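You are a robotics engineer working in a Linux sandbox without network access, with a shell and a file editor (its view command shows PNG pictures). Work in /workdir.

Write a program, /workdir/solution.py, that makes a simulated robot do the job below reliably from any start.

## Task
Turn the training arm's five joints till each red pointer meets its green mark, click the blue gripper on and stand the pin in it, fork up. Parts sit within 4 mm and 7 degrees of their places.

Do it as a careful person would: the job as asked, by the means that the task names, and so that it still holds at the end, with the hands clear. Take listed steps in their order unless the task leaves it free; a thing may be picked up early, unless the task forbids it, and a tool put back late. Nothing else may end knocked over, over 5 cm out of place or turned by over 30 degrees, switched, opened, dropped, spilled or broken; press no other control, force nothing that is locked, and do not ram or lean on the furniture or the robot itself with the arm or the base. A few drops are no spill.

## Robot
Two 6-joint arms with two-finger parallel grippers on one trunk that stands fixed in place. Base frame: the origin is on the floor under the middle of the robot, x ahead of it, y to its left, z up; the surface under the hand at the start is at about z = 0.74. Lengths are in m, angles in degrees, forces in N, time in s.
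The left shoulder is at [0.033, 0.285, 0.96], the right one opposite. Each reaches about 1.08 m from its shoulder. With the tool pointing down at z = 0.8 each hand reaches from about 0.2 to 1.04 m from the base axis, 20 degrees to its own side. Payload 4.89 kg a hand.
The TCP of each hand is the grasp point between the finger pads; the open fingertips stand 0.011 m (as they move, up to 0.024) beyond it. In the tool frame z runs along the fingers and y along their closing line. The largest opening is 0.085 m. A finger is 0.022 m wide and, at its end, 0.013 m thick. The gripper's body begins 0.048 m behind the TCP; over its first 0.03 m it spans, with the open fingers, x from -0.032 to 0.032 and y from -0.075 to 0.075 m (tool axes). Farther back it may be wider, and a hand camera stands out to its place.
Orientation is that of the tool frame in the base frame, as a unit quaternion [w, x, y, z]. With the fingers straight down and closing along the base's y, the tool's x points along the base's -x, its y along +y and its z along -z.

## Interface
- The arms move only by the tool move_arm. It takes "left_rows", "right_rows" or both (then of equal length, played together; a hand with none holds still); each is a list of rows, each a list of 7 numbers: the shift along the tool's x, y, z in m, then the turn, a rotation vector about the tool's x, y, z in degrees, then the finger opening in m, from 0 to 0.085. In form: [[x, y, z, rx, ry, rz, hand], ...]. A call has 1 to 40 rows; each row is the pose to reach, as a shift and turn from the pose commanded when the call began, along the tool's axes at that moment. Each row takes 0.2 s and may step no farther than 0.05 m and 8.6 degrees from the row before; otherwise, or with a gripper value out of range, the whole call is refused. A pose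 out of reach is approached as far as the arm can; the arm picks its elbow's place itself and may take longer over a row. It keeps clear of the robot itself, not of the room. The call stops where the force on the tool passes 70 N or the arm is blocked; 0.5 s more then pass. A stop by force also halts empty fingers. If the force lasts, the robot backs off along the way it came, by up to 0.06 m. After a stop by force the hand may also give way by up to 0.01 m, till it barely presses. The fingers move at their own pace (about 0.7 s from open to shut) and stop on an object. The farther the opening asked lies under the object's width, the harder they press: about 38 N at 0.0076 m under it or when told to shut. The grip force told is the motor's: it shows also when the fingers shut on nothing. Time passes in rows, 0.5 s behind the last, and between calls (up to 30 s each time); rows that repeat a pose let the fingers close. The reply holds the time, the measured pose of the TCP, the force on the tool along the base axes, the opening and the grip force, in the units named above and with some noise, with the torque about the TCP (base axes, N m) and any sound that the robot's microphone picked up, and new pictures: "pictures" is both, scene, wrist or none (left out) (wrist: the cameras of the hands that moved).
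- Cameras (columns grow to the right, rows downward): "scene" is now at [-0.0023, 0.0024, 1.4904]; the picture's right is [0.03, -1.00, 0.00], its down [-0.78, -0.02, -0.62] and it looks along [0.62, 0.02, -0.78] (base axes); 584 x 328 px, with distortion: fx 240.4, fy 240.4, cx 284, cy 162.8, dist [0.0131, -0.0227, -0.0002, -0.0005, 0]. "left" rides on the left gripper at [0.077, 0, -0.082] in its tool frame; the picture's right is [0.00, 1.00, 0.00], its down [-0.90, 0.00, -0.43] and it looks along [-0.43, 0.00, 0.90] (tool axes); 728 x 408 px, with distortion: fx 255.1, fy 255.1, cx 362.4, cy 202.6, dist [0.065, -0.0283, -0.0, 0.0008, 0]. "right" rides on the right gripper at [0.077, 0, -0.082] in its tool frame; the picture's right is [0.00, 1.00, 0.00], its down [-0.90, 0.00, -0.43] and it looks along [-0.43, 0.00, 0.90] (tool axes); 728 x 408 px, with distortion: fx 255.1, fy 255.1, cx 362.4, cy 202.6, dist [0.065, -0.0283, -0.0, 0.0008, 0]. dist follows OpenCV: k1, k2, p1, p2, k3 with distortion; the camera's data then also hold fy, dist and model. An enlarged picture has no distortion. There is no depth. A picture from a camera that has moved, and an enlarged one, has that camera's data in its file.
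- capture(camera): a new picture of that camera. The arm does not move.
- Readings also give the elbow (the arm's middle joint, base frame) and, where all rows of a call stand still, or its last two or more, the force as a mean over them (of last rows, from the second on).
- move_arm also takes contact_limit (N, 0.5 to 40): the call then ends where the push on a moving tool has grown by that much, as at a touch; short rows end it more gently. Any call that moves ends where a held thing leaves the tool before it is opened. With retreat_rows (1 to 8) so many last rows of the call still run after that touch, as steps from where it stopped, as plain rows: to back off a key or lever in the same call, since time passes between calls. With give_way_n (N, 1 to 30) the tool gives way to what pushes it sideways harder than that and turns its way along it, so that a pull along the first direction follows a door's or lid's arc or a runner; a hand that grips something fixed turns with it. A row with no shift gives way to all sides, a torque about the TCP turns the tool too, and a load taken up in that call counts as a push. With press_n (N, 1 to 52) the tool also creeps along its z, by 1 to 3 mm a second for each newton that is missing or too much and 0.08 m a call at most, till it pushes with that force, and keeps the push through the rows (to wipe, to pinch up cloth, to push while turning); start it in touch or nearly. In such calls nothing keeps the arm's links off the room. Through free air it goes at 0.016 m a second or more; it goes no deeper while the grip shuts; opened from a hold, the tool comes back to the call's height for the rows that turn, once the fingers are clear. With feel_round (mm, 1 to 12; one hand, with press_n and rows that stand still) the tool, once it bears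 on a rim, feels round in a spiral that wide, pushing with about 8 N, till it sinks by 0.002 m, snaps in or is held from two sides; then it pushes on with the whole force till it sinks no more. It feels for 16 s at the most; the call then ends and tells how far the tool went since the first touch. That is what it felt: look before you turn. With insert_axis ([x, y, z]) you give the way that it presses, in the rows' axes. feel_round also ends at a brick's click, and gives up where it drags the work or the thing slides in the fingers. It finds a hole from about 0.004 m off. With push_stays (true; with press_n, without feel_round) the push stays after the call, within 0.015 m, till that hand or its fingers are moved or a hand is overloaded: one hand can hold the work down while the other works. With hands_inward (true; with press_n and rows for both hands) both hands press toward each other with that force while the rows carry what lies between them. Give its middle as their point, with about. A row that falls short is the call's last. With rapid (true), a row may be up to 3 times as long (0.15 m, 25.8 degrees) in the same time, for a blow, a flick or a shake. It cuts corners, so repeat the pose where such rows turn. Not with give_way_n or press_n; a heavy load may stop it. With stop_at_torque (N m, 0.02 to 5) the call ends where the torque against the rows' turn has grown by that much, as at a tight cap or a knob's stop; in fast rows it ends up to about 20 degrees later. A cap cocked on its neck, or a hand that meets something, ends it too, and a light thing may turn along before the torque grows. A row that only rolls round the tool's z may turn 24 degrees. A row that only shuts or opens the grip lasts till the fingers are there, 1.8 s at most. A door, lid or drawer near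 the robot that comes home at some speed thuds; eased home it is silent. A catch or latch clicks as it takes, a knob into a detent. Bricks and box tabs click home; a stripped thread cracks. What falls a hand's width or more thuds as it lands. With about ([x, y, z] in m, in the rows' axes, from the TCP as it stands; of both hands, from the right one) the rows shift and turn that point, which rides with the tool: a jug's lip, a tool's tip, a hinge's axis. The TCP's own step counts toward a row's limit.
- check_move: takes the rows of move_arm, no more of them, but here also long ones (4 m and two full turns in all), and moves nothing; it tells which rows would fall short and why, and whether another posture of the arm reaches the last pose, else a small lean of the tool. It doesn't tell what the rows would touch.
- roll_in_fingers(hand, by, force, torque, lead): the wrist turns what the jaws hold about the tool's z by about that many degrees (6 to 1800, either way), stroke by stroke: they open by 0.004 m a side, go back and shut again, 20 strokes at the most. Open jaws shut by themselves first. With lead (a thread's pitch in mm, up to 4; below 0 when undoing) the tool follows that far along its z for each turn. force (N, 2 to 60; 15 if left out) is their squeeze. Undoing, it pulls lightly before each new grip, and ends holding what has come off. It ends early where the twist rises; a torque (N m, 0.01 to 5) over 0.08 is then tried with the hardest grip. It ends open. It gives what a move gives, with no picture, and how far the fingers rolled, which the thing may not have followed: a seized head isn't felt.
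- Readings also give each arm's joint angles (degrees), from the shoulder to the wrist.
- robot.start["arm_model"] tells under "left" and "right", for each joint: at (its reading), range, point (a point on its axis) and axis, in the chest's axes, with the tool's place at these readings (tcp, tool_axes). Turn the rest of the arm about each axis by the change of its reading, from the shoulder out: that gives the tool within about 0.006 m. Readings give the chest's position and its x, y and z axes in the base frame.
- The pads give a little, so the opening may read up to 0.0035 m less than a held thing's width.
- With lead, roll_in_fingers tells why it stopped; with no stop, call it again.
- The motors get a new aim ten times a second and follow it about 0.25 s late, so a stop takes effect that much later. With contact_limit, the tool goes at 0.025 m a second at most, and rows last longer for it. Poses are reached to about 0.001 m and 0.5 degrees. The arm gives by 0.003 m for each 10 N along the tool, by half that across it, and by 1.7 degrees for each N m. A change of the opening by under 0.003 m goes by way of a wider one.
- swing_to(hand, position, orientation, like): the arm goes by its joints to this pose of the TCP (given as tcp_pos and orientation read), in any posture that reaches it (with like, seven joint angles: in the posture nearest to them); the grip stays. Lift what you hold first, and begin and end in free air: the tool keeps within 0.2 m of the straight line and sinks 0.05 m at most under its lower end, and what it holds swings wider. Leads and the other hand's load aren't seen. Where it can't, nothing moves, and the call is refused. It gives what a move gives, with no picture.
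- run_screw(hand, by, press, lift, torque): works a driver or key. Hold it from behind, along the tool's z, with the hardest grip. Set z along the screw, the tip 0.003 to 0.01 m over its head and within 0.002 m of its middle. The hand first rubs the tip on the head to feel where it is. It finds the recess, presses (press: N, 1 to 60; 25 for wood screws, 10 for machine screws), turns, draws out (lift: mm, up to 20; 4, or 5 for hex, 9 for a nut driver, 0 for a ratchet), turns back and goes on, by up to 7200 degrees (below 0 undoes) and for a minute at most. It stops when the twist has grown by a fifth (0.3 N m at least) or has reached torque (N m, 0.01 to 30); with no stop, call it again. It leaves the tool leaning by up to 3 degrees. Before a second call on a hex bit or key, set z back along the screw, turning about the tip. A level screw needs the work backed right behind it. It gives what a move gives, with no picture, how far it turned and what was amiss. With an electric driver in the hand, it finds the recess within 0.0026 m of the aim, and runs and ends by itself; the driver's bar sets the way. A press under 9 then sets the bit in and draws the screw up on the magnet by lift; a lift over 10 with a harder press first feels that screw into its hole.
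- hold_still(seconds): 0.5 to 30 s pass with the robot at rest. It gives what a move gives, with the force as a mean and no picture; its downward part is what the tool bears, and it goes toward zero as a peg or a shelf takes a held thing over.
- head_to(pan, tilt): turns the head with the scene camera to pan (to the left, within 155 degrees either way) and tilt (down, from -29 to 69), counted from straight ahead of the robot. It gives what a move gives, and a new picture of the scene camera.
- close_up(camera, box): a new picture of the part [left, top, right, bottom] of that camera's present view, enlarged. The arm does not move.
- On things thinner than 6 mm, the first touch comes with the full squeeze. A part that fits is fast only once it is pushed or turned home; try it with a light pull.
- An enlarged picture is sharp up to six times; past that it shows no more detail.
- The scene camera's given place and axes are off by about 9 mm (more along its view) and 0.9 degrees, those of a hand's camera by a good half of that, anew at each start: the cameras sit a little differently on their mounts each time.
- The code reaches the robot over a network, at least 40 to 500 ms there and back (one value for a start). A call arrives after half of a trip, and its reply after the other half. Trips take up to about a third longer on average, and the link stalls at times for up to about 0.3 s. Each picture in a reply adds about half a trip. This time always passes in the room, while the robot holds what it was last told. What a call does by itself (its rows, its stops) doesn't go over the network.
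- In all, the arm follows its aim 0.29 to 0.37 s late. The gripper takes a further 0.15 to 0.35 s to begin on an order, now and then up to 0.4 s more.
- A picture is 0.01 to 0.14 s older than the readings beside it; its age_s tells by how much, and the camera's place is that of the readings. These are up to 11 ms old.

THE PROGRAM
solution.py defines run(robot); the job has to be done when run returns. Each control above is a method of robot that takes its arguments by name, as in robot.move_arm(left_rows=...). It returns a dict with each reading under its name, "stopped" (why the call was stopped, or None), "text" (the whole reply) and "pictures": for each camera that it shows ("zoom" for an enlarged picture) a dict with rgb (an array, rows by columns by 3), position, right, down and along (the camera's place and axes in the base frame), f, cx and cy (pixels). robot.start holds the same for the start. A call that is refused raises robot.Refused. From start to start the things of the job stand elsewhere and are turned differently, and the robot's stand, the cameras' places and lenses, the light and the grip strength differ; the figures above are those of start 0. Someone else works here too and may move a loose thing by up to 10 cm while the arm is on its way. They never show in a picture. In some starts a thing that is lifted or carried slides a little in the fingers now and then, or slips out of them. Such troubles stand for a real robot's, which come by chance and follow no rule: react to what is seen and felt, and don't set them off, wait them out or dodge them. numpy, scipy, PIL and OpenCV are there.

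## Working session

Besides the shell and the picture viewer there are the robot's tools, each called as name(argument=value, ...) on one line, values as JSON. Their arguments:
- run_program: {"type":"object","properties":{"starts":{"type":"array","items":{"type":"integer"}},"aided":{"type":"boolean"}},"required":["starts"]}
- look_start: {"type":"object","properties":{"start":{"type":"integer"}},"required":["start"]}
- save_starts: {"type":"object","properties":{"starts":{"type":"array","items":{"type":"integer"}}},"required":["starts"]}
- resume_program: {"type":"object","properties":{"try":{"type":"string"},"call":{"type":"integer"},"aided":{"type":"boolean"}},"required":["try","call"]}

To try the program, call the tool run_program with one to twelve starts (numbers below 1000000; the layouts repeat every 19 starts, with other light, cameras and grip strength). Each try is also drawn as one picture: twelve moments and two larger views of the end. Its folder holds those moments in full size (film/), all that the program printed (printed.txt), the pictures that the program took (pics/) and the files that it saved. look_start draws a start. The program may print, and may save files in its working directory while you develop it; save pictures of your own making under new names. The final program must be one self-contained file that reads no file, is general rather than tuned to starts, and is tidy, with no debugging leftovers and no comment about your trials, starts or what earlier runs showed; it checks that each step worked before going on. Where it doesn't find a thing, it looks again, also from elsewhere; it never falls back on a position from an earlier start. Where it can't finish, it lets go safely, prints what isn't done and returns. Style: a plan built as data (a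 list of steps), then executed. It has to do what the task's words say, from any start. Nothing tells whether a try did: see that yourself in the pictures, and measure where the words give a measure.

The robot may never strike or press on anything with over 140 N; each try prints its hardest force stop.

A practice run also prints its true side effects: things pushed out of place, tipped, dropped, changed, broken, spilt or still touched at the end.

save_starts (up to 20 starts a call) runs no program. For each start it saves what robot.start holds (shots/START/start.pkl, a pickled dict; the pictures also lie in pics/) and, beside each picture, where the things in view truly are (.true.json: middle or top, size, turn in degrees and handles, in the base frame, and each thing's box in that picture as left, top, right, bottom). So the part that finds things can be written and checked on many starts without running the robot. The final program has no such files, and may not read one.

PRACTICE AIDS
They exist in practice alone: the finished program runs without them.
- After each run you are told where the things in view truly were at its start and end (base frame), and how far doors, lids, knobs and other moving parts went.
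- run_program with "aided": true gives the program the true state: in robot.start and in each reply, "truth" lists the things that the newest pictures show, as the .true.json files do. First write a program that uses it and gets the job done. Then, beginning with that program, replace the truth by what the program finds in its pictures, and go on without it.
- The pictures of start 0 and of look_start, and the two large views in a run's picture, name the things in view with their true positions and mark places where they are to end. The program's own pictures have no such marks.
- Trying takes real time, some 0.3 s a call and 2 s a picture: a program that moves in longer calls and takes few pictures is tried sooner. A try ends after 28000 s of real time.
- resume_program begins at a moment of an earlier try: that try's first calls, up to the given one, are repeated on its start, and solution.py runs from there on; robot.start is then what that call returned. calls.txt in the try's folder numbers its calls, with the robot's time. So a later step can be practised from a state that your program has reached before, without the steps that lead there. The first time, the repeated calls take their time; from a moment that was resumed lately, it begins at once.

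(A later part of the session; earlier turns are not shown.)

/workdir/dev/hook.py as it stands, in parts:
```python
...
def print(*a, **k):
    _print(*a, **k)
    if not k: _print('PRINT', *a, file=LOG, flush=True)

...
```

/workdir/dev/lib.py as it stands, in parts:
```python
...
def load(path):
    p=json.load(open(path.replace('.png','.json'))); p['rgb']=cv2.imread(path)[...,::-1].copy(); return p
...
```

```bash
cd /workdir && cat src/d_hand.py src/a_shapes.py
```

```text
# ---------------------------------------------------------------- the robot

class Camera:
    """One of the robot's cameras, with the correction of its mount found so far."""

    def __init__(self, robot, name):
        self.robot, self.name = robot, name
        self.lens = robot.start["pictures"][name]
        self.mount = np.zeros(6)
        self.base = None   # the training arm's base plate as this camera places it, once calibrated

    def enlarged(self, given, points, margin, cover=()):
        """A View of the points and a margin in metres round them, from the camera's given pose."""
        local = moved(inv(given @ pose_of(self.mount)), np.reshape(points, (-1, 3)))
        depth = np.maximum(local[:, 2:], 0.03)
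        focal, size = self.lens["f"], np.array(self.lens["rgb"].shape[1::-1])
        pixels = local[:, :2] / depth * focal + (self.lens["cx"], self.lens["cy"])
        low, high = (pixels - margin * focal / depth).min(0), (pixels + margin * focal / depth).max(0)
        extent = size * np.clip(((high - low) / size).max(), 1 / 6, 1)
        corner = np.clip((low + high - extent) / 2, 0, size - extent)
        reply = self.robot.close_up(camera=self.name, box=[int(v) for v in np.r_[corner, corner + extent]])
        return View(reply["pictures"]["zoom"], self.mount, cover)


class Head(Camera):
    def __init__(self, robot):
        super().__init__(robot, "scene")
        self.given = camera_pose(self.lens)

    def face(self, pan, tilt):
        self.given = camera_pose(self.robot.head_to(pan=pan, tilt=tilt)["pictures"]["scene"])

    def view(self, points, margin):
        return self.enlarged(self.given, points, margin)


class Hand(Camera):
    """An arm with its gripper and camera."""

    WIDE = 0.085
    EMPTY = 0.008
    REAL_JOINTS = [0, 1, 3, 4, 5, 6]
    EASY = np.array([(-120, -80, 14, 15, 25, -168), (120, 100, 155, 235, 155, 168)])
    LINK_RADIUS = 0.07
    GIVE = np.array([0.00015, 0.00015, 0.0003])

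    def __init__(self, robot, name):
        super().__init__(robot, name)
        model = robot.start["arm_model"][name]
        chest = shift(robot.start["chest position"])
        chest[:3, :3] = np.transpose(robot.start["chest axes"])
        self.rest, self.range, self.points, self.axes = (
            np.array(model[key], float)[self.REAL_JOINTS] for key in ("at", "range", "point", "axis"))
        self.points, self.axes = moved(chest, self.points), self.axes @ chest[:3, :3].T
        self.tool = shift(model["tcp"])
        self.tool[:3, :3] = Rotation.from_matrix(np.transpose(model["tool_axes"])).as_matrix()
        self.tool = chest @ self.tool
        self.sounds = []
        self.note(robot.start)
        self.aim, self.opening = self.pose, self.WIDE
        self.eye = inv(self.pose) @ camera_pose(self.lens)
        self.home = shift((0.36, np.sign(self.points[0, 1]) * 0.55, 1.17)) @ DOWN
        self.load = None   # (part, its pose in the tool's frame)

    def note(self, reply):
        w, x, y, z = reply[self.name + "_orientation"]
        self.pose = shift(reply[self.name + "_tcp_pos"])
        self.pose[:3, :3] = Rotation.from_quat([x, y, z, w]).as_matrix()
        self.joints = np.array(reply[self.name + "_joint angles"], float)[self.REAL_JOINTS]
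        self.force = np.array(reply[self.name + "_contact_force"], float)
        self.width = reply[self.name + "_width"]
        self.rested = False
        for text in reply["text"].splitlines():
            if text.startswith("heard:"):
                self.sounds += text[6:].replace(",", " ").split()

    # kinematics

    def forward(self, joints):
        """The tool's pose, and a point on each joint's axis with that axis."""
        pose, points, axes = np.eye(4), [], []
        for point, axis, angle in zip(self.points, self.axes, joints - self.rest):
            points.append(pose[:3, :3] @ point + pose[:3, 3])
            axes.append(pose[:3, :3] @ axis)
            about = turn(axis, angle)
            about[:3, 3] = point - about[:3, :3] @ point
            pose = pose @ about
        return pose @ self.tool, np.array(points), np.array(axes)

    def solve(self, goal, near=None):
        """Joint angles that reach the goal, or None."""
        joints = (self.rest if near is None else near).copy()
        for _ in range(25):
            tool, points, axes = self.forward(joints)
            miss = np.r_[goal[:3, 3] - tool[:3, 3], 0.3 * cv2.Rodrigues(goal[:3, :3] @ tool[:3, :3].T)[0].ravel()]
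            if norm(miss) < 1e-4:
                return joints
            slopes = np.vstack([np.cross(axes, tool[:3, 3] - points).T, 0.3 * axes.T])
            step = np.degrees(np.linalg.solve(slopes.T @ slopes + 1e-4 * np.eye(6), slopes.T @ miss))
            joints = np.clip(joints + step * min(1, 25 / np.abs(step).max()), *self.range.T)
        return None

    def room(self, joints, solids, obstacles, floor, spare=0.0):
        """The least gap from the obstacles or the floor to these solids on the tool, or to the rest of
        the hand and arm grown by spare."""
        if joints is None or (joints < self.EASY[0]).any() or (joints > self.EASY[1]).any():
            return -1.0
        tool, points, _ = self.forward(joints)
        local = moved(inv(tool), obstacles)
        local = np.vstack([local[(np.abs(local + 0.08 * Z) < 0.17).all(1)], (1, 1, 1)])
        gaps = []
        for index, solid in enumerate(HAND_BODY + solids):
            half, upward = norm(solid.map[:3, :3], axis=0), (tool @ solid.map)[2]
            offsets = np.abs((local - solid.map[:3, 3]) @ (solid.map[:3, :3] / half)) - half
            gap = min(np.sqrt((np.maximum(offsets, 0) ** 2).sum(1).min()), upward[3] - np.abs(upward[:3]).sum() - floor)
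            gaps.append(gap - spare * (index < len(HAND_BODY)))
        for a, b in zip(points[2:], points[3:]):
            share = np.clip((obstacles - a) @ (b - a) / ((b - a) @ (b - a)), 0, 1)
            gap = min(norm(obstacles - a - share[:, None] * (b - a), axis=1).min(), b[2] - floor)
            gaps.append(gap - self.LINK_RADIUS - spare)
        return min(*gaps, 0.04)

    def span(self, start, end):
        """How long the even way between two sets of joint angles is, with a degree counted as 5 mm."""
        tools = [self.forward(joints)[0] for joints in np.linspace(start, end, 5)]
        return 4 * (np.array([apart(a, b) for a, b in zip(tools, tools[1:])]) * (1, 0.005)).max() + 1e-6

    def detours(self, pose, joints):
        """Joint angles of places to pass through near a pose: drawn back, raised or moved aside."""
        poses = [shift(up * Z) @ backed(pose, back) for back, up in (
            (0.04, 0), (0.08, 0), (0.15, 0), (0, 0.06), (0, 0.13), (0, 0.21), (0.1, 0.2))]
        poses += [shift(side * axis + up * Z) @ pose
                  for axis, side, up in product((X, Y), (-0.07, 0.07), (0.01, 0.18))]
        found = [self.solve(via, joints) for via in poses]
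        return [via for via in found if via is not None] + [joints - (0, lift, 0, 0, 0, 0) for lift in (5, 12, 22)]

    def allowed(self, stops):
        """Whether the robot finds the way from here through these joint angles clear of its own body."""
        stops = [self.joints, *stops]
        way = [joints for a, b in zip(stops, stops[1:]) for joints in np.linspace(a, b, 2 + int(self.span(a, b) / 0.2))[1:]]
        rows = self.rows([self.forward(joints)[0] for joints in way[:40]])
        try:
            return "fall short" not in self.robot.check_move(**{self.name + "_rows": rows})["text"]
        except self.robot.Refused:
            return False

    # motion

    def rows(self, poses):
        return [[*map(float, vector_of(inv(self.aim) @ pose)), float(self.opening)] for pose in poses]

    def follow(self, poses, **options):
        """Play the poses; False if the move was stopped or fell short."""
        self.sounds = []
        for first in range(0, len(poses), 40):
            some = poses[first:first + 40]
            reply = self.robot.move_arm(**{self.name + "_rows": self.rows(some)}, **options)
            self.note(reply)
            if reply["stopped"] or apart(self.pose, some[-1])[0] > 0.012:
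                self.aim = self.pose
                return False
            self.aim = some[-1]
        return True

    def glide(self, goal, step=0.015, **options):
        """Go straight to the goal, keeping the offset by which the arm now follows its aim."""
        return self.follow(line(self.aim, self.aim @ inv(self.pose) @ goal, step), **options)

    def nudge(self, goal, ahead=np.eye(4)):
        """Make up for most of the way from the measured pose to the goal, plus a step ahead; then rest."""
        aim = ahead @ self.aim @ pose_of(0.6 * vector_of(inv(self.pose) @ goal))
        self.follow(line(self.aim, aim, 0.005, 2) + [aim] * 3)

    def settle(self, goal, within=0.0005):
        """Bring the measured pose onto a goal in free air."""
        if apart(self.pose, goal)[0] > 0.003:
            self.glide(goal, 0.005)
        for _ in range(4):
            distance, angle = apart(self.pose, goal)
            if distance < within and angle < 0.4:
                break
            self.nudge(goal)

    def relax(self, free_force):
        """Give way until the hand no longer pushes on what it grips."""
        for _ in range(3):
            push = (self.force - free_force) @ self.pose[:3, :3]
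            if norm(push) < 2:
                break
            self.follow([self.aim @ shift(np.clip(push * self.GIVE, -0.003, 0.003))] * 4)

    def set_fingers(self, opening):
        opening = float(np.clip(opening, 0, self.WIDE))
        if opening != self.opening:
            self.opening = opening
            self.follow([self.aim])

    def pause(self, seconds=0.5):
        self.note(self.robot.hold_still(seconds=seconds))
        self.rested = True

    def blindness(self, hold):
        """By how many degrees the camera looks too nearly along the axis of a thing held like this."""
        sight = moved(hold, self.eye[:3, 3]) - hold[:3, 3]
        return max(0.0, 40 - np.degrees(np.arccos(abs(sight[2]) / norm(sight))))

    def carrying(self, pose):
        """The tool's pose that has its load at the given pose."""
        return pose @ inv(self.load[1])

    def outline(self):
        """The solids that ride on the tool."""
        return finger_solids(self.width) + (placed(self.load[0].solids, self.load[1]) if self.load else [])

    # looking

    def viewpoint(self, target, distance, bearing, slant):
        """The tool's pose that has the target in the camera's picture, clear of the fingers,
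        seen along a bearing and slant degrees off plumb."""
        sight = self.eye @ turn(X, 13)
        tool = turn(Z, bearing) @ turn(Y, np.degrees(np.arccos(sight[2, 2])) - slant) @ DOWN
        eye = tool @ sight
        return shift(target - distance * eye[:3, 2] - eye[:3, 3]) @ tool

    def view(self, points, margin):
        if not self.rested:
            self.pause()
        return self.enlarged(self.pose @ self.eye, points, margin, placed(finger_solids(self.width), self.pose))


"""Turn the training arm to its marks, click the blue gripper on and stand the pin in it.

Things are measured by fitting their outlines to the edges in enlarged pictures.
Poses are 4 x 4 matrices in metres; shapes are given in millimetres.
"""
from collections import Counter, namedtuple
from dataclasses import dataclass
from functools import cache
from itertools import islice, product

import cv2
import numpy as np
from numpy.linalg import inv, norm
from scipy.optimize import least_squares
from scipy.sparse.csgraph import dijkstra
from scipy.spatial.transform import Rotation


class Stuck(Exception):
    """A step cannot be carried out."""


# ---------------------------------------------------------------- poses

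X, Y, Z = np.eye(3)
MM = 0.001


def shift(offset):
    pose = np.eye(4)
    pose[:3, 3] = offset
    return pose


def pose_of(vector):
    """The pose for a shift followed by a rotation vector in degrees."""
    pose = shift(vector[:3])
    pose[:3, :3] = cv2.Rodrigues(np.radians(np.array(vector[3:], float)))[0]
    return pose


def vector_of(pose):
    return np.r_[pose[:3, 3], np.degrees(Rotation.from_matrix(pose[:3, :3]).as_rotvec())]


def turn(axis, degrees):
    return pose_of([0, 0, 0, *(axis * degrees)])


def moved(pose, points):
    return np.asarray(points, float) @ pose[:3, :3].T + pose[:3, 3]


def apart(a, b):
    """Distance and angle between two poses."""
    step = vector_of(inv(a) @ b)
    return norm(step[:3]), norm(step[3:])


def line(start, end, step=0.02, degrees=5.0):
    """Poses along the straight way from start to end, without the start."""
    way = vector_of(inv(start) @ end)
    count = int(max(1, np.ceil(norm(way[:3]) / step), np.ceil(norm(way[3:]) / degrees)))
    return [start @ pose_of(way * k / count) for k in range(1, count + 1)]


def backed(tool, distance):
    return tool @ shift(-distance * Z)


def tilt_of(tool):
    """Degrees by which a tool leans from pointing straight down."""
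    return np.degrees(np.arccos(np.clip(-tool[2, 2], -1, 1)))


DOWN = turn(Y, 180)


def awkwardness(tools):
    """How far tool poses are from the handiest: straight down, with the camera towards the robot."""
    return max(map(tilt_of, tools)) + sum(0.1 * tilt_of(tool) + 0.05 * apart(DOWN, tool)[1] for tool in tools)


# ---------------------------------------------------------------- shapes

# A solid is the unit cylinder or cube under an affine map. `edges` names those that show well:
# "side", "top", "foot" and, only where they stand against the background, "outline".
# "arch" keeps only those on a cylinder's -x half. `bevel` is the radius to which a cuboid's edges are rounded.
Solid = namedtuple("Solid", "round map edges bevel")


def _solid(is_round, half_x, half_y, low, high, edges, at, bevel=0.0):
    stretch = np.diag([half_x * MM, half_y * MM, (high - low) / 2 * MM, 1])
    return Solid(is_round, shift(np.r_[at, (low + high) / 2] * MM) @ stretch, edges.split(), bevel * MM)


def cylinder(radius, low, high, edges="", at=(0, 0)):
    return _solid(True, radius, radius, low, high, edges, at)


def cuboid(half_x, half_y, low, high, edges="", at=(0, 0), bevel=0.0):
    return _solid(False, half_x, half_y, low, high, edges, at, bevel)


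def placed(solids, pose):
    return [solid._replace(map=pose @ solid.map) for solid in solids]


def surface(solids, spacing=0.006):
    """Points spread over the solids' surfaces."""
    clouds = []
    for solid in solids:
        counts = np.ceil(2 * norm(solid.map[:3, :3], axis=0) / spacing).astype(int) + 1
        grid = np.stack(np.meshgrid(*(np.linspace(-1, 1, n) for n in counts)), -1).reshape(-1, 3)
        grid = grid[np.abs(grid).max(1) == 1]
        if solid.round:
            grid[:, :2] *= (np.abs(grid[:, :2]).max(1) / (norm(grid[:, :2], axis=1) + 1e-9))[:, None]
        clouds.append(moved(solid.map, grid))
    return np.vstack(clouds)


def _housing(radius, dial, height):
    solids = [cylinder(radius, -14, 15, "side"), cylinder(dial, 15, 18.6, "top foot"),
              cylinder(radius - 4, -18, -14)]
    return placed(solids, shift(height * MM * Z) @ turn(Y, 90))


def _hub(radius):
    return placed([cylinder(radius, -16, 15, "side"), cylinder(radius - 4, 15, 20)], turn(Y, 90))


def _prong(x):
    plate = [cylinder(5.5, x - 2, x + 2, "side top foot arch"), cylinder(1.4, x - 2, x + 2, "top foot")]
    return [cuboid(2, 5.5, 52, 62.4, "side", (x, 0))] + placed(plate, shift(0.0624 * Z) @ turn(Y, 90))


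# The training arm from the base plate outwards; x of a link runs along its hinge.
LINKS = [
    [cuboid(64.5, 64.5, 0, 8.2, "top"), cylinder(47.9, 8, 20, "top"), cylinder(31, 20, 40),
     cylinder(14, 40, 80)]
    + [cylinder(4.65, 8.2, 13.6, "side outline", at) for at in product((-53, 53), repeat=2)],
    _housing(25, 36.8, 0),
    _hub(23) + [cylinder(14, 0, 120, "side")] + _housing(22, 33.9, 120),
    _hub(20) + [cylinder(12, 0, 120, "side")] + _housing(19, 30.9, 120),
    _hub(17) + [cylinder(12.5, 0, 33, "side"), cylinder(18.5, 33, 36, "top foot"),
                cylinder(11, 36, 44, "side")],
    [cuboid(10.3, 16.8, 44.1, 57.7, "outline", bevel=1.6), cuboid(6, 6, 58, 67, "outline", bevel=1.1)],
]
JOINTS = ["turret", "shoulder", "elbow", "wrist", "flange"]
SHOULDER_HEIGHT = 0.0959
# Joint angles count from where the pointer meets its mark. The leaflet's first picture
# serves as the first guess at them.
LEAFLET_ANGLES = (-45.0, 60.0, -60.0, 120.0, 90.0)
MARKS = np.zeros(5)


def link_poses(base, angles):
    turret = base @ turn(Z, angles[0] + 180) @ shift(SHOULDER_HEIGHT * Z)
    upper = turret @ shift((0.04, 0, 0)) @ turn(X, angles[1] - 30)
    fore = upper @ shift((0.04, 0, 0.12)) @ turn(X, angles[2] + 150)
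    wrist = fore @ shift((0.04, 0, 0.12)) @ turn(X, angles[3] - 120)
    return [base, turret, upper, fore, wrist, wrist @ turn(Z, angles[4])]


def arm_solids(base, angles, links=range(6)):
    poses = link_poses(base, angles)
    return [solid for k in links for solid in placed(LINKS[k], poses[k])]


# How a thing is gripped: its widths across x and y (0 where it is not), the height above which
# the fingertips stay, the leans of the tool from its z, and how far the tips reach past that axis.
Grip = namedtuple("Grip", "widths pinch leans bites")
FOREARM_GRIP = Grip((0.024, 0), 0.052, np.r_[-120:-59:7.5, 60:121:7.5], (0.014, 0.009))
FLANGE_GRIP = Grip((0.021, 0.034), 0.042, range(-90, 91, 15), (0.014,))


@dataclass(eq=False)
class Part:
    name: str
    solids: list
    seat: np.ndarray   # its place on the flange
    depth: float       # how far it sinks into that
    clicks: bool
    grip: Grip
    rests: list        # the ways it can lie on a table, the usual one first


GRIPPER = Part(
    "blue gripper",
    [cuboid(20.9, 12.4, 0, 21.8, "outline", bevel=1.3), cuboid(12.25, 10.3, 21.8, 37.3, "side top"),
     cuboid(3.3, 5.8, 21.8, 27.6, "side top", (15.5, 0)),
     cuboid(3.3, 5.8, 21.8, 27.6, "side top", (-15.5, 0)), cylinder(7.8, 37.3, 37.32, "top")],
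    shift(0.058 * Z) @ turn(Z, 90), 0.009, True,
    Grip((0.042, 0.025), 0.005, range(-180, 180, 15), (0.014, 0.008, 0.002)),
    [np.eye(4), pose_of([0, 0.015, 0.0122, 90, 0, 0]), pose_of([-0.015, 0, 0.0207, 0, 90, 0]),
     pose_of([0, 0, 0.0373, 180, 0, 0])])
PIN = Part(
    "pin",
    [cylinder(6, 1, 16.5, "side foot"), cylinder(9, 16.9, 20.7, "side top foot"),
     cylinder(6.6, 23, 28, "side"), cylinder(8.8, 30.3, 37.7, "side top foot"),
     cylinder(5.5, 40, 47, "side"), cylinder(8.7, 48.5, 52, "side foot")] + _prong(5.5) + _prong(-5.5),
    GRIPPER.seat @ shift(0.022 * Z), 0.0155, False,
    Grip((0.018, 0.018), 0.028, range(-90, 91, 15), (0.014, 0.006, 0.003, 0.001)),
    [np.eye(4), pose_of([-0.034, 0, 0.009, 0, 90, 0]) @ turn(Z, 90)])
# For each joint: the link that is gripped to turn it, how, and by how many degrees at a stroke.
HANDLES = [(3, FOREARM_GRIP, 65)] * 3 + [(5, FLANGE_GRIP, 65), (5, FLANGE_GRIP, 100)]
HOLES = (0, -30, 30)
HOLE_FLOOR = 0.004
BLOCK = [cuboid(49.9, 30, 0, 18, "side top")] + [
    cylinder(6.5, 18, 18.02, "top", (x, 0)) for x in HOLES[1:]]


def fingertip(opening):
    """How far the fingertips stand beyond the TCP."""
    return 0.011 + 0.013 * np.sqrt(max(0.0, 1 - (opening / 0.085) ** 2))


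def finger_solids(opening):
    half, tip = opening / 2 / MM, fingertip(opening) / MM
    return [solid for side in (-1, 1) for solid in (
        cuboid(11, 6.5, tip - 36, tip, at=(0, side * (half + 6.5))),
        cuboid(15, 16, -60, tip - 36, at=(0, side * (half + 16))))]


# The gripper's body, its stem, the hand camera and the plug opposite.
HAND_BODY = [cuboid(32, 75, -90, -48), cuboid(42, 42, -200, -80), cuboid(36, 22, -125, -70, at=(72, 0)),
             cuboid(16, 20, -122, -80, at=(-52, 0))]
BENCH = [(0.2, 0.45, 0.74), (0.2, -0.5, 0.74), (1.05, 0, 0.74), (0.9, 0, 1.0)]
TRUNK = [cuboid(90, 150, 800, 1550)]


Grasp = namedtuple("Grasp", "tool width doubt")


def grasps(grip, twist=0.0):
    """Tool poses in the frame of the gripped thing; narrow and deep ones are least in doubt."""
    for yaw, lean, bite in product((0, 90, 180, 270), grip.leans, grip.bites):
        width = grip.widths[yaw % 180 == 0]
        if width:
            height = grip.pinch + np.abs(turn(Y, lean)[2, [2, 0]]) @ (bite, 0.011)
            tool = shift(height * Z) @ turn(Z, yaw + twist) @ turn(Y, lean) @ DOWN
            yield Grasp(backed(tool, fingertip(width) - bite), width, 400 * width - 3000 * bite)


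def is_lying(pose):
    return abs(pose[2, 2]) < 0.5


def roll_of(pose):
    """By how many degrees a lying thing has rolled from having one of its sides up."""
    return (np.degrees(np.arctan2(pose[2, 1], pose[2, 0])) + 45) % 90 - 45 if is_lying(pose) else 0.0
```

```bash
cd /workdir && cat src/b_vision.py src/c_find.py; tail -5 runs/019_start5/log.txt | cut -c1-200; grep -n "ASIDE\|SEAT" runs/019_start5/log.txt
```

```text
# ---------------------------------------------------------------- fitting shapes to pictures

def _strokes(start, end, size, step):
    """Points along a straight edge, short of its corners, and their direction."""
    start, end = np.array(start, float), np.array(end, float)
    count = max(2, int(norm((end - start) * size) / step))
    margin = min(0.15, 1 / count)
    return start + np.outer(np.linspace(margin, 1 - margin, count), end - start), np.tile(end - start, (count, 1))


def edge_points(solid, eye, step):
    """The edges of a solid that face the eye: points and tangents in its unit coordinates."""
    eye = moved(inv(solid.map), eye)
    size = norm(solid.map[:3, :3], axis=0)
    found = [(np.zeros((0, 3)), np.zeros((0, 3)))]
    if solid.round:
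        if "side" in solid.edges and norm(eye[:2]) > 1.05:
            for sign in (-1, 1):
                a = np.arctan2(eye[1], eye[0]) + sign * np.arccos(1 / norm(eye[:2]))
                found.append(_strokes([np.cos(a), np.sin(a), -1], [np.cos(a), np.sin(a), 1], size, step))
        a = np.linspace(0, 2 * np.pi, max(12, int(2 * np.pi * size[0] / step)), endpoint=False)
        ring = np.c_[np.cos(a), np.sin(a), 0 * a]
        wall = ring @ eye > 1
        for name, end in (("top", 1), ("foot", -1)):
            face = eye[2] * end > 1
            seen = (wall | face) & (name in solid.edges) | (wall ^ face) & ("outline" in solid.edges)
            found.append((ring[seen] + end * Z, np.cross(Z, ring[seen])))
        if "arch" in solid.edges:
            found = [(points[points[:, 0] < 0], tangents[points[:, 0] < 0]) for points, tangents in found]
    else:
        core = 1 - solid.bevel / size
        for axis, u, v in product(range(3), (-1, 1), (-1, 1)):
            signs, along = np.roll([0.0, u, v], axis), np.eye(3)[axis] * core
            faces = np.sum(signs * eye > core)
            name = ("foot", "side", "top")[int(signs[2]) + 1]
            if faces and name in solid.edges or faces == 1 and "outline" in solid.edges:
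                across = np.abs(np.cross(along, (eye - signs * core) * size))
                middle = signs * (core + (1 - core) * across / norm(across))
                found.append(_strokes(middle - along, middle + along, size, step))
    return np.vstack([f[0] for f in found]), np.vstack([f[1] for f in found])


def hidden(points, eye, solids, owners=-1):
    """Which points lie behind a solid other than their owner."""
    behind = np.zeros(len(points), bool)
    length = norm(points - eye, axis=1)
    for index, solid in enumerate(solids):
        unit = inv(solid.map)
        origin, rays = moved(unit, eye), (points - eye) @ unit[:3, :3].T + 1e-12
        first, second = (-1 - origin) / rays, (1 - origin) / rays
        enter, leave = np.minimum(first, second), np.maximum(first, second)
        if solid.round:
            a, b = (rays[:, :2] ** 2).sum(1), rays[:, :2] @ origin[:2]
            root = np.sqrt(np.maximum(b * b - a * (origin[:2] @ origin[:2] - 1), 0))
            enter[:, :2], leave[:, :2] = ((-b - root) / a)[:, None], ((-b + root) / a)[:, None]
        enter, leave = enter.max(1), leave.min(1)
        behind |= (enter < leave) & (leave > 0) & (enter < 1 - 0.0004 / length) & (owners != index)
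    return behind


def camera_pose(picture):
    pose = shift(picture["position"])
    pose[:3, :3] = Rotation.from_matrix(
        np.column_stack([picture[axis] for axis in ("right", "down", "along")])).as_matrix()
    return pose


Edges = namedtuple("Edges", "owner unit pixel normal scale")


class View:
    """An enlarged picture. `mount` corrects its camera's given pose; `cover` are solids in the way."""

    def __init__(self, picture, mount, cover=()):
        self.rgb = np.ascontiguousarray(picture["rgb"])
        self.focal, self.centre = picture["f"], np.array([picture["cx"], picture["cy"]]) - 0.5
        self.given, self.cover = camera_pose(picture), list(cover)
        self.pose = self.given @ pose_of(mount)
        self.tones = np.sqrt(self.rgb.astype(np.float32) * 255)
        self.soft = cv2.GaussianBlur(self.tones, (0, 0), 0.9)
        self.flows = {}

    def pixels(self, points):
        local = (points - self.pose[:3, 3]) @ self.pose[:3, :3]
        return local[..., :2] / np.maximum(local[..., 2:], 1e-3) * self.focal + self.centre

    def scale(self, points):
        """Pixels per metre at the points."""
        return self.focal / np.maximum((points - self.pose[:3, 3]) @ self.pose[:3, 2], 1e-3)

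    def on_level(self, pixels, height):
        """Where the rays through the pixels meet a level plane."""
        flat = (np.asarray(pixels, float) - self.centre) / self.focal
        rays = flat @ self.pose[:3, :2].T + self.pose[:3, 2]
        return self.pose[:3, 3] + rays * (height - self.pose[2, 3]) / np.minimum(rays[..., 2:], -1e-3)

    def inside(self, pixels):
        return ((pixels > 4) & (pixels < np.array(self.rgb.shape[1::-1]) - 5)).all(-1)

    def edges(self, solids, step):
        """The solids' edges as they would show in this picture."""
        eye = self.pose[:3, 3]
        found = [edge_points(solid, eye, step) for solid in solids]
        owner = np.concatenate([np.full(len(f[0]), k) for k, f in enumerate(found)])
        unit, tangent = np.vstack([f[0] for f in found]), np.vstack([f[1] for f in found])
        points = on_solids(solids, owner, unit)
        pixel = self.pixels(points)
        along = self.pixels(on_solids(solids, owner, unit + 0.01 * tangent)) - pixel
        normal = along[:, ::-1] * (-1, 1) / (norm(along, axis=1, keepdims=True) + 1e-12)
        seen = self.inside(pixel) & ~hidden(points, eye, solids + self.cover, owner)
        return Edges(owner[seen], unit[seen], pixel[seen], normal[seen], self.scale(points)[seen])

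    def nearest(self, edges, reach):
        """For each edge point, the offset in pixels to the likeliest edge in the picture, and its weight."""
        reach = np.maximum(reach * edges.scale, 2.0)[:, None]
        steps = np.arange(-np.ceil(reach.max()) - 2, np.ceil(reach.max()) + 3)
        across = edges.pixel[:, None] + steps[:, None] * edges.normal[:, None]
        along = (edges.normal[:, ::-1] * (1, -1))[:, None]
        profile = sum(sampled(self.soft, across + k * along) for k in (-2, 0, 2)) / 3
        slope = norm(profile[:, 2:] - profile[:, :-2], axis=2)
        before, at, after = slope[:, :-2], slope[:, 1:-1], slope[:, 2:]
        offset = steps[2:-2] + 0.5 * (before - after) / np.minimum(before - 2 * at + after, -1e-6)
        peak = (at >= before) & (at > after) & (at > 6) & (np.abs(offset) < reach)
        merit = np.where(peak, np.sqrt(at) * np.exp(-(steps[2:-2] / reach) ** 2), 0)
        best = np.arange(len(merit)), merit.argmax(1)
        return np.where(peak, offset, 0)[best], np.where(peak, np.minimum(at / 25, 1), 0)[best]

    def flow(self, blur):
        """The direction of the picture's edges as a doubled angle, of length 1 where they are clear."""
        if blur not in self.flows:
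            soft = cv2.GaussianBlur(self.tones, (0, 0), 0.8 * blur + 0.5)
            gx, gy = (cv2.Sobel(soft, -1, *order) * blur / 4 for order in ((1, 0), (0, 1)))
            xx, yy, xy = (gx * gx).sum(2), (gy * gy).sum(2), (gx * gy).sum(2)
            self.flows[blur] = np.dstack([xx - yy, 2 * xy]) / (xx + yy + 15 ** 2)[..., None]
        return self.flows[blur]

    def best_slide(self, edges, span, grain):
        """The slide in pixels, within span, that lays the edges best on the picture's, and its score."""
        if len(edges.pixel) < 10:
            return np.zeros(2), 0.0
        scale = np.median(edges.scale)
        blur = max(1, int(grain * scale))
        steps = np.arange(-int(span * scale / blur), int(span * scale / blur) + 1) * float(blur)
        slides = np.stack(np.meshgrid(steps, steps), -1).reshape(-1, 2)
        some = np.linspace(0, len(edges.pixel) - 1, min(len(edges.pixel), 250)).astype(int)
        nx, ny = edges.normal[some].T
        flow = sampled(self.flow(blur), edges.pixel[some, None] + slides, cv2.BORDER_CONSTANT)
        scores = np.einsum("psk,kp->s", flow, np.array([nx * nx - ny * ny, 2 * nx * ny])) / len(some)
        return slides[scores.argmax()], float(scores.max())


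def sampled(image, pixels, border=cv2.BORDER_REPLICATE):
    return cv2.remap(image, pixels.astype(np.float32), None, cv2.INTER_LINEAR, borderMode=border)


def on_solids(solids, owner, unit):
    maps = np.array([solid.map for solid in solids])[owner]
    return np.einsum("nij,nj->ni", maps[:, :3, :3], unit) + maps[:, :3, 3]


FINE = (0.003, 0.002, 0.0015, 0.001, 0.0007)
WIDER = (0.006, 0.004) + FINE


def fit(model, spread, views, spans=(), reaches=FINE, step=0.002):
    """The changes, of about the given spread, with which model(changes) matches the views best.

    The model returns solids and may move the views' cameras. Each of the spans first
    slides the whole outline by up to that far; the reaches then bound the search per point.
    """
    spread = np.array(spread, float)
    free = np.flatnonzero(spread)
    changes = np.zeros(len(spread))
    for span, reach in [(span, 0.003) for span in spans] + [(0, reach) for reach in reaches]:
        solids = model(changes)
        matches = []
        for view in views:
            edges = view.edges(solids, step)
            if len(edges.pixel):
                if span:
                    edges = edges._replace(pixel=edges.pixel + view.best_slide(edges, span, span / 20)[0])
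                offset, weight = view.nearest(edges, reach)
                matches.append((view, edges, edges.pixel + offset[:, None] * edges.normal, weight))
        if not matches:
            break

        def misses(trial):
            shapes = model(trial)
            return np.concatenate([
                ((view.pixels(on_solids(shapes, e.owner, e.unit)) - target) * e.normal).sum(1) / e.scale
                for view, e, target, _ in matches])

        miss, strength = misses(changes), np.concatenate([match[3] for match in matches])
        slopes = np.column_stack([misses(changes + nudge) - miss for nudge in np.diag(spread / 1000)[free]]) * 1000
        prior, move = changes[free] / spread[free], np.zeros(len(free))
        for _ in range(6):
            weight = strength / (1 + ((miss + slopes @ move) / (span / 2 or reach / 3)) ** 2) ** 2 / MM ** 2
            move = -np.linalg.solve(slopes.T @ (slopes * weight[:, None]) + np.eye(len(free)),
                                    slopes.T @ (weight * miss) + prior)
        changes[free] += move * spread[free]
    model(changes)
    return changes


def support(solids, views, others=(), step=0.0015):
    """The share of the solids' visible edges that the pictures bear out; low if they hardly show."""
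    hits = []
    for view in views:
        edges = view.edges(solids + unlined(others), step)
        if len(edges.pixel):
            offset, weight = view.nearest(edges, 0.001)
            hits += list((weight > 0) & (np.abs(offset) < np.maximum(0.0005 * edges.scale, 0.8)))
    return sum(hits) / (len(hits) + 10)


def unlined(solids):
    """The solids as mere cover, with no edges to match."""
    return [solid._replace(edges=[]) for solid in solids]


# ---------------------------------------------------------------- finding things

def colour_mask(view, colour):
    rgb = cv2.GaussianBlur(view.rgb, (0, 0), 0.8).astype(np.float32) / 255
    hue, saturation, value = cv2.split(cv2.cvtColor(rgb, cv2.COLOR_RGB2HSV))
    bench = (2 * rgb[..., 1] > 1.09 * (rgb[..., 0] + rgb[..., 2])) & (hue > 60) & (hue < 190)
    if colour == "black":
        return ~bench & (saturation < 0.35) & (value < 0.62 * np.median(value[bench] if bench.any() else value))
    return {"orange": (hue > 10) & (hue < 34) & (saturation > 0.5),
            "blue": (hue > 195) & (hue < 245) & (saturation > 0.45),
            "bench": bench, "other": ~bench}[colour]


def silhouette(view, solids, height):
    """The pixels in which the solids hide the level at that height, and a rim round them."""
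    rows, columns = view.rgb.shape[:2]
    pixels = np.stack(np.meshgrid(np.arange(0, columns, 2), np.arange(0, rows, 2)), -1)
    mask = hidden(view.on_level(pixels.reshape(-1, 2), height), view.pose[:3, 3], solids)
    return cv2.dilate(cv2.resize(mask.reshape(pixels.shape[:2]).astype(np.uint8), (columns, rows)), np.ones((5, 5))) > 0


def spots(view, colour, height, least, most, known=()):
    """Where patches of that colour and about that size lie, if they are at that height."""
    mask = colour_mask(view, colour) & ~silhouette(view, known, height - 0.02)
    mask = cv2.morphologyEx(mask.astype(np.uint8), cv2.MORPH_CLOSE, np.ones((3, 3)))
    _, _, stats, centres = cv2.connectedComponentsWithStats(mask)
    places = view.on_level(centres[1:], height)
    sizes = np.sqrt(stats[1:, cv2.CC_STAT_AREA]) / view.scale(places)
    return places[(sizes > least) & (sizes < most)]


def likeliest(view, solids, poses, span, others=()):
    """The poses, each slid on its level by up to span to suit the picture, the best first."""
    rated = []
    for pose in poses:
        edges = view.edges(placed(solids, pose) + unlined(others), span / 8)
        slide, score = view.best_slide(edges, span, span / 12)
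        foot = pose[:3, 3]
        rated.append((score, shift(view.on_level(view.pixels(foot) + slide, foot[2]) - foot) @ pose))
    return [pose for score, pose in sorted(rated, key=lambda pair: -pair[0]) if score > 0]


def fitted(solids, pose, views, spread, others=(), frame=None, **options):
    """The pose that suits the views best. The spread applies along and about the frame's axes."""
    frame = shift(pose[:3, 3]) if frame is None else frame

    def changed(changes):
        return frame @ pose_of(changes) @ inv(frame) @ pose

    return changed(fit(lambda changes: placed(solids, changed(changes)) + unlined(others), spread, views,
                       step=0.001, **options))


ON_LEVEL = (0.004, 0.004, 0, 0, 0, 6)
SURE = 0.6


def best_of(solids, poses, views, others):
    """The pose that the views bear out best, and how well."""
    matches = [(pose, support(placed(solids, pose), views, others)) for pose in poses]
    return max(matches, key=lambda match: match[1], default=(None, 0.0))


def best_match(view, solids, poses, span, others=()):
    """The best pose on the level near one of the given, and how well the picture bears it out."""
    likely = likeliest(view, solids, poses, span, others)[:3 + len(poses) // 20]
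    poses = [fitted(solids, pose, [view], ON_LEVEL, others) for pose in likely]
    if solids is PIN.solids:
        poses += [fitted(solids, pose @ turn(Z, roll), [view], (0, 0, 0, 0, 0, 15), others, pose)
                  for pose in poses if is_lying(pose) for roll in range(-90, 90, 30)]
    return best_of(solids, poses, [view], others)


def turned_about(place, rest=np.eye(4), whole=360):
    return [shift(place) @ turn(Z, yaw) @ rest for yaw in range(0, whole, 12)]


def arm_guesses(view, table):
    """Poses of the training arm's base, taking each orange patch for its shoulder's cap."""
    cap = moved(link_poses(np.eye(4), LEAFLET_ANGLES)[2], (0.02, 0, 0))
    return [shift(spot) @ turn(Z, yaw) @ shift(-cap)
            for spot in spots(view, "orange", table + cap[2], 0.015, 0.05) for yaw in range(-36, 37, 12)]


def leaflet_walls(view, table, known):
    """Points on upright walls over the lower edges of tall, bright things such as the leaflets."""
    bench = cv2.medianBlur(colour_mask(view, "bench").astype(np.uint8), 5)
    light = cv2.blur(view.rgb.mean(2), (3, 3))
    rows, columns = np.nonzero(((bench[5:-3] > bench[4:-4]) & (light[:-8] > 1.15 * light[8:]))[:, ::4])
    feet = view.on_level(np.c_[4 * columns, rows + 5], table)
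    feet = feet[~hidden(feet, view.pose[:3, 3], known)]
    walls = feet[:, None] + np.outer(np.arange(0, 0.3, 0.015), Z)
    if len(walls):
        walls = walls[sampled(bench, view.pixels(walls[:, 1:12])).mean(1) < 0.1]
    in_a_row = (norm(walls[:, None, 0] - walls[:, 0], axis=2) < 0.05).sum(1) > 4
    return walls[in_a_row].reshape(-1, 3)


left False [-48. -26. 106.  80.  90. -48.] [  17.   22.  129.  151.   90. -161.] [453. 164. 771.]
ASIDE False
right True [ 48.  36.  90. 133. 100.  48.] [ 45.  44.  87. 131.  90.  43.] [453. 164. 766.]
right True [ 48.  36.  90. 133. 100.  48.] [-14.   7. 154. 161.  88. -14.] [ 361. -350.  766.]
ASIDE True
64:SEAT False
121:ASIDE False
124:ASIDE True
```

```bash
cd /workdir && cat dev/dry.py && cat dev/hook.py && cat dev/resume.py && python3 -c "
import pickle
s=pickle.load(open('shots/0/start.pkl','rb'));print(s['arm_model']['right']['range'], s['arm_model']['right']['at'])"; sed -n 300,316p src/e_job.py
```

```text
"""Dry run of the planner: no robot, perfect sight."""
exec(open('dev/lib.py').read())
import time
OUT=[]
def follow(h,poses,**k):
    for a,b in zip([h.aim]+list(poses),poses):
        d,an=apart(a,b); assert d<0.05 and an<8.6,(d,an)
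    for p in list(poses[::5])+[poses[-1]]:
        q=h.solve(p,h.joints); assert q is not None; h.joints=q
    h.aim=h.pose=poses[-1]; h.rowcount=getattr(h,'rowcount',0)+len(poses); return True
Hand.allowed=lambda *a:True
Hand.follow=follow; Hand.pause=lambda h,*a:None; Hand.view=lambda h,*a:None; Head.view=Hand.view; Head.face=lambda *a:None
def setf(h,o): h.opening=o; h.width=o if o>0 else h.expect
Hand.set_fingers=setf
_ci=Job.close_in
def ci(j,tool,w):
    j.hand.expect=w; OUT.append(f"{j.hand.name[0]}{tilt_of(tool):.0f}/{w*1000:.0f}"); return _ci(j,tool,w)
Job.close_in=ci
Job.felt_angles=lambda j,l,h,g:g
Job.fit_arm=lambda j,c,*a,**k:(j.base,j.angles,c.mount)
Job.confirm_angles=Job.sits=Job.shows=lambda *a:True
Job.look_at_load=lambda *a:True
Job.look_again=lambda j,part,pose:pose
def insert(j):
    h=j.hand; part=h.load[0]; seat=j.bring(j.seats(part),part.depth+0.02); h.follow(line(h.aim,h.carrying(seat))); OUT.append('>%.0f|'%tilt_of(h.aim))
    j.let_go(); j.mounted.append(part); j.unread=5
Job.insert=insert
_sb=Job.stand_before
def sb(j,*a):
    r=_sb(j,*a)
    if not r: OUT.append('NOVIEW%s'%(a[1:],))
    return r
Job.stand_before=sb
print=lambda *a,_p=print,**k:_p(*a,**k) if k else OUT.append(a[0])
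def dry(n,gp=None,pp=None,joints=True,mounted=()):
    j,t=fakejob(n); OUT.clear(); t0=time.time()
    P={GRIPPER.name:gp if gp is not None else shift((*t['blue gripper']['centre'][:2],0.7393))@turn(Z,t['blue gripper']['yaw']),
       PIN.name:pp if pp is not None else shift((*t['sample clevis pin']['centre'][:2],0.7433))@turn(Z,t['sample clevis pin']['yaw'])}
    def find(part):
        j.park(); j.loose['block']=placed(BLOCK,shift((*t['sample clevis pin']['centre'][:2],0.7393))@turn(Z,t['sample clevis pin']['yaw']-24))
        if part is GRIPPER: j.loose[PIN.name]=placed(PIN.solids,P[PIN.name])
        return P[part.name]
    j.find=find
    lg=j.let_go
    def let_go():
        if j.hand.load:
            P[j.hand.load[0].name]=q=shift(0.002*Z)@j.hand.pose@j.hand.load[1]
            if q[2,3]<0.8: OUT.append('ASIDE%s%.0f'%(q[:2,3].round(2),q[2,2]))
        lg()
    j.let_go=let_go
    j.clear_view(); j.use(j.hands[0]); j.park()
    if not joints: j.angles=MARKS.copy(); j.mounted=list(mounted)
    left=execute([s for s in PLAN[3:] if joints or s.check],j)
    return not left,' '.join(OUT)+f' rows {sum(getattr(h,"rowcount",0) for h in j.hands)} {time.time()-t0:.0f}s'
if __name__=='__main__':
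    for n in map(int,sys.argv[1:]): print(n,*dry(n),flush=True)


# ======================= dev logging
import pickle, time
np.set_printoptions(precision=2, suppress=True, linewidth=200)
LOG = open('log.txt', 'w')
KEEP = []
def log(*a):
    print(*a, file=LOG, flush=True)
def keep(tag, view, solids, others=()):
    im = view.rgb[..., ::-1].copy()
    for p in view.edges(solids + unlined(others), 0.0015).pixel:
        cv2.circle(im, tuple(int(round(v * 16)) for v in p), 10, (0, 255, 255), -1, cv2.LINE_AA, 4)
    if view.rgb.shape[1] > 600: im = cv2.rotate(im, cv2.ROTATE_180)
    cv2.putText(im, tag, (3, 14), 0, 0.5, (0, 0, 255), 1)
    cv2.imwrite(f'ov_{len(KEEP):03d}.jpg', im); KEEP.append(tag)
    return len(KEEP) - 1
def wrap(cls, name, after=None, before=None):
    f = getattr(cls, name) if cls else globals()[name]
    def g(*a, **k):
        if before: before(*a, **k)
        r = f(*a, **k)
        if after: after(r, *a, **k)
        return r
    g.__name__ = name
    setattr(cls, name, g) if cls else globals().__setitem__(name, g)
def v6(p):
    v = vector_of(p); return np.r_[v[:3] * 1000, v[3:]]
TRUE = {}
NOW = [0]
def seen(r, hand, reply):
    NOW[0] = reply.get('t', NOW[0])
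    for k in reply.get('truth') or []: TRUE[k['name']] = k
    if reply.get('stopped'): log('   STOPPED', reply['stopped'][:150], hand.force)
    if 'heard:' in reply['text'] and 'snap' in reply['text'] or 'pop' in reply['text'] or 'thud' in reply['text']:
        log('   heard', [l for l in reply['text'].splitlines() if l.startswith('heard')])
wrap(Hand, 'note', seen)
wrap(Job, 'recover', None, lambda j: log('   RECOVER', j.setbacks))
wrap(Job, 'calibrate', lambda r, j: log('calibrated', j.hand.name, v6(j.base), j.angles, j.hand.mount * [1000, 1000, 1000, 1, 1, 1]))
wrap(Job, 'read_arm', lambda r, j: log('angles', j.angles, 'offset %.1f' % (j.offset(j.angles) * 1000), 'support', np.array([j.link_support(j.views, k, j.angles) or 0 for k in range(6)]), len(j.views) // 2, keep('arm', j.views[-2], j.arm()), keep('arm', j.views[-1], j.arm())))
wrap(Job, 'felt_angles', lambda r, j, *a: log('   felt', r, 'F', j.hand.force))
wrap(Job, 'close_in', lambda r, j, tool, w: log('grip', j.hand.name, 'tilt %.0f' % tilt_of(tool), 'w', w, j.hand.width, 'F', j.hand.force - r, j.hand.joints.round()))
wrap(None, 'best_match', lambda r, view, solids, poses, span, others=(), **k: log('match', len(solids), len(poses), None if r[0] is None else v6(r[0]), '%.2f' % r[1], None if r[0] is None else keep('match', view, placed(solids, r[0]), others)))
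_look = Job.look_at_load
def look(j, *a):
    h = j.hand; held = h.load[1]; views = []
    f = h.view
    h.view = lambda *b: views.append(f(*b)) or views[-1]
    try:
        return _look(j, *a)
    finally:
        del h.view
        if h.load and views:
            P = placed(h.load[0].solids, h.pose @ h.load[1])
            log('sight held', v6(h.load[1] @ inv(held)), 'support %.2f' % support(P, views[-1:], j.arm()), 'w', h.width, keep('sight', views[-1], P + j.arm()))
Job.look_at_load = look
SEAT = []
wrap(Job, 'sight', lambda r, j, seat: (log('      seat', (r[:3, 3] - seat[:3, 3]) * 1000), SEAT.__setitem__(slice(None), [r])))
def loaded(r, j):
    if SEAT and j.hand.load:
        log('   at', v6(inv(SEAT[0]) @ j.hand.pose @ j.hand.load[1])[:3].round(1), 'F', j.hand.force, *j.hand.sounds)
wrap(Job, 'check_load', loaded)
wrap(Job, 'let_go', lambda *a: SEAT.clear())
wrap(Job, 'near_seat', lambda r, j, part, views, *a: r is not None and log('near seat', part.name, v6(inv(j.flange() @ part.seat) @ r)))
_print = print
def print(*a, **k):
    _print(*a, **k)
    if not k: _print('PRINT', *a, file=LOG, flush=True)

# ---- state snapshots for resuming
CALLS = [0]
class Counting:
    def __init__(s, robot): s._r = robot; s.start = robot.start; s.Refused = robot.Refused
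    def __getattr__(s, name):
        f = getattr(s._r, name)
        def g(**k):
            CALLS[0] += 1
            r = f(**k)
            if name == 'check_move' and 'fall short' in r['text'] and VERBOSE: log('   check', r['text'][:330].replace('\n', ' '))
            return r
        return g
VERBOSE = False
PARTS = {p.name: p for p in (GRIPPER, PIN)}
def plain(v):
    if isinstance(v, Part): return ('#part', v.name)
    if isinstance(v, Solid): return ('#solid', tuple(v))
    if isinstance(v, (list, tuple)): return type(v)(plain(x) for x in v)
    if isinstance(v, dict): return {k: (np.zeros(x.shape[:2], np.uint8) if k == 'rgb' else plain(x)) for k, x in v.items()}
    return v
def unplain(v):
    if isinstance(v, tuple) and len(v) == 2 and isinstance(v[0], str) and v[0][0] == '#': return PARTS[v[1]] if v[0] == '#part' else Solid(*v[1])
    if isinstance(v, (list, tuple)): return type(v)(unplain(x) for x in v)
    if isinstance(v, dict): return {k: unplain(x) for k, x in v.items()}
    return v
COUNT = [0]
def snapshot(j, words):
    f = lambda o: plain({k: ([] if k == 'views' else v) for k, v in o.__dict__.items() if k not in ('robot', 'head', 'hands', 'hand')})
    COUNT[0] += 1
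    log('==', COUNT[0], words, 't', NOW[0], 'cpu', round(time.process_time()), 'call', CALLS[0])
    pickle.dump(dict(job=f(j), head=f(j.head), hands=[f(h) for h in j.hands], hand=j.hands.index(j.hand), calls=CALLS[0], done=list(DONE)),
                open(f'state_{COUNT[0]}.pkl', 'wb'))
DONE = set()
def logged(step):
    def action(j, *a):
        snapshot(j, step.words); getattr(j, step.action.__name__)(*a)
        if not step.check: DONE.add(step.words)
    return step._replace(action=action)
PLAN = [logged(s) for s in PLAN]
def restore(robot, s):
    def make(cls, d):
        o = cls.__new__(cls); o.__dict__.update(unplain(d)); o.robot = robot; return o
    j = make(Job, s['job']); j.head = make(Head, s['head']); j.hands = [make(Hand, h) for h in s['hands']]; j.hand = j.hands[s['hand']]
    CALLS[0] = s['calls']; DONE.update(s['done'])
    return j
STATE = None
EXPERIMENT = None
_run = run
def run(robot):
    robot = Counting(robot)
    if STATE is None: return _run(robot)
    import base64, zlib
    s = pickle.loads(zlib.decompress(base64.b64decode(STATE))); j = restore(robot, s)
    if EXPERIMENT and EXPERIMENT(j, robot): return
    print('left', [step.words for step in execute([step for step in PLAN if step.words not in DONE], j)])
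"""python3 dev/resume.py 017_start5 6 [extra.py ...] : build a solution that goes on from that step"""
import sys,pickle,base64,zlib,subprocess
raw=open(f'/workdir/runs/{sys.argv[1]}/state_{sys.argv[2]}.pkl','rb').read()
open('/tmp/state.py','w').write('\nSTATE = %r\n'%base64.b64encode(zlib.compress(raw)).decode())
subprocess.run(['/workdir/build.sh','dev/hook.py','/tmp/state.py',*sys.argv[3:]])
print('call',pickle.loads(raw)['calls'])
[[-170.0, 170.0], [-95.0, 112.0], [0.0, 0.0], [2.0, 164.0], [-66.0, 273.0], [-170.0, 170.0], [-175.0, 175.0]] [0.62, 17.92, 0.0, 79.32, 97.24, 90.01, 0.6]
        Long strokes and handy holds come first. The joints before this one are led onto their
        marks too, except by the mounted gripper, which that would pull off.
        """
        (link, grip, most), frame, goal = HANDLES[joint], np.eye(4), self.angles.copy()
        if link == 5 and self.mounted:
            grip, frame = GRIPPER.grip, GRIPPER.seat
        else:
            goal[:joint] = MARKS[:joint]
        rest = aim - self.angles[joint]
        for strokes in sorted({int(abs(rest) / span) + 1 for span in (most, most / 2, most / 4)}):
            goal[joint] = self.angles[joint] + rest / strokes
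            stages = np.linspace(self.angles, goal, 4)
            handles = np.array([link_poses(self.base, angles)[link] @ frame for angles in stages])
            clouds = [self.obstacles(angles) for angles in stages]
            for grasp in sorted(grasps(grip), key=lambda grasp: grasp.doubt + awkwardness(handles @ grasp.tool)):
                if self.fits(self.hand, handles @ grasp.tool, grasp.width, clouds):
                    yield frame @ grasp.tool, grasp.width, goal.copy()
```

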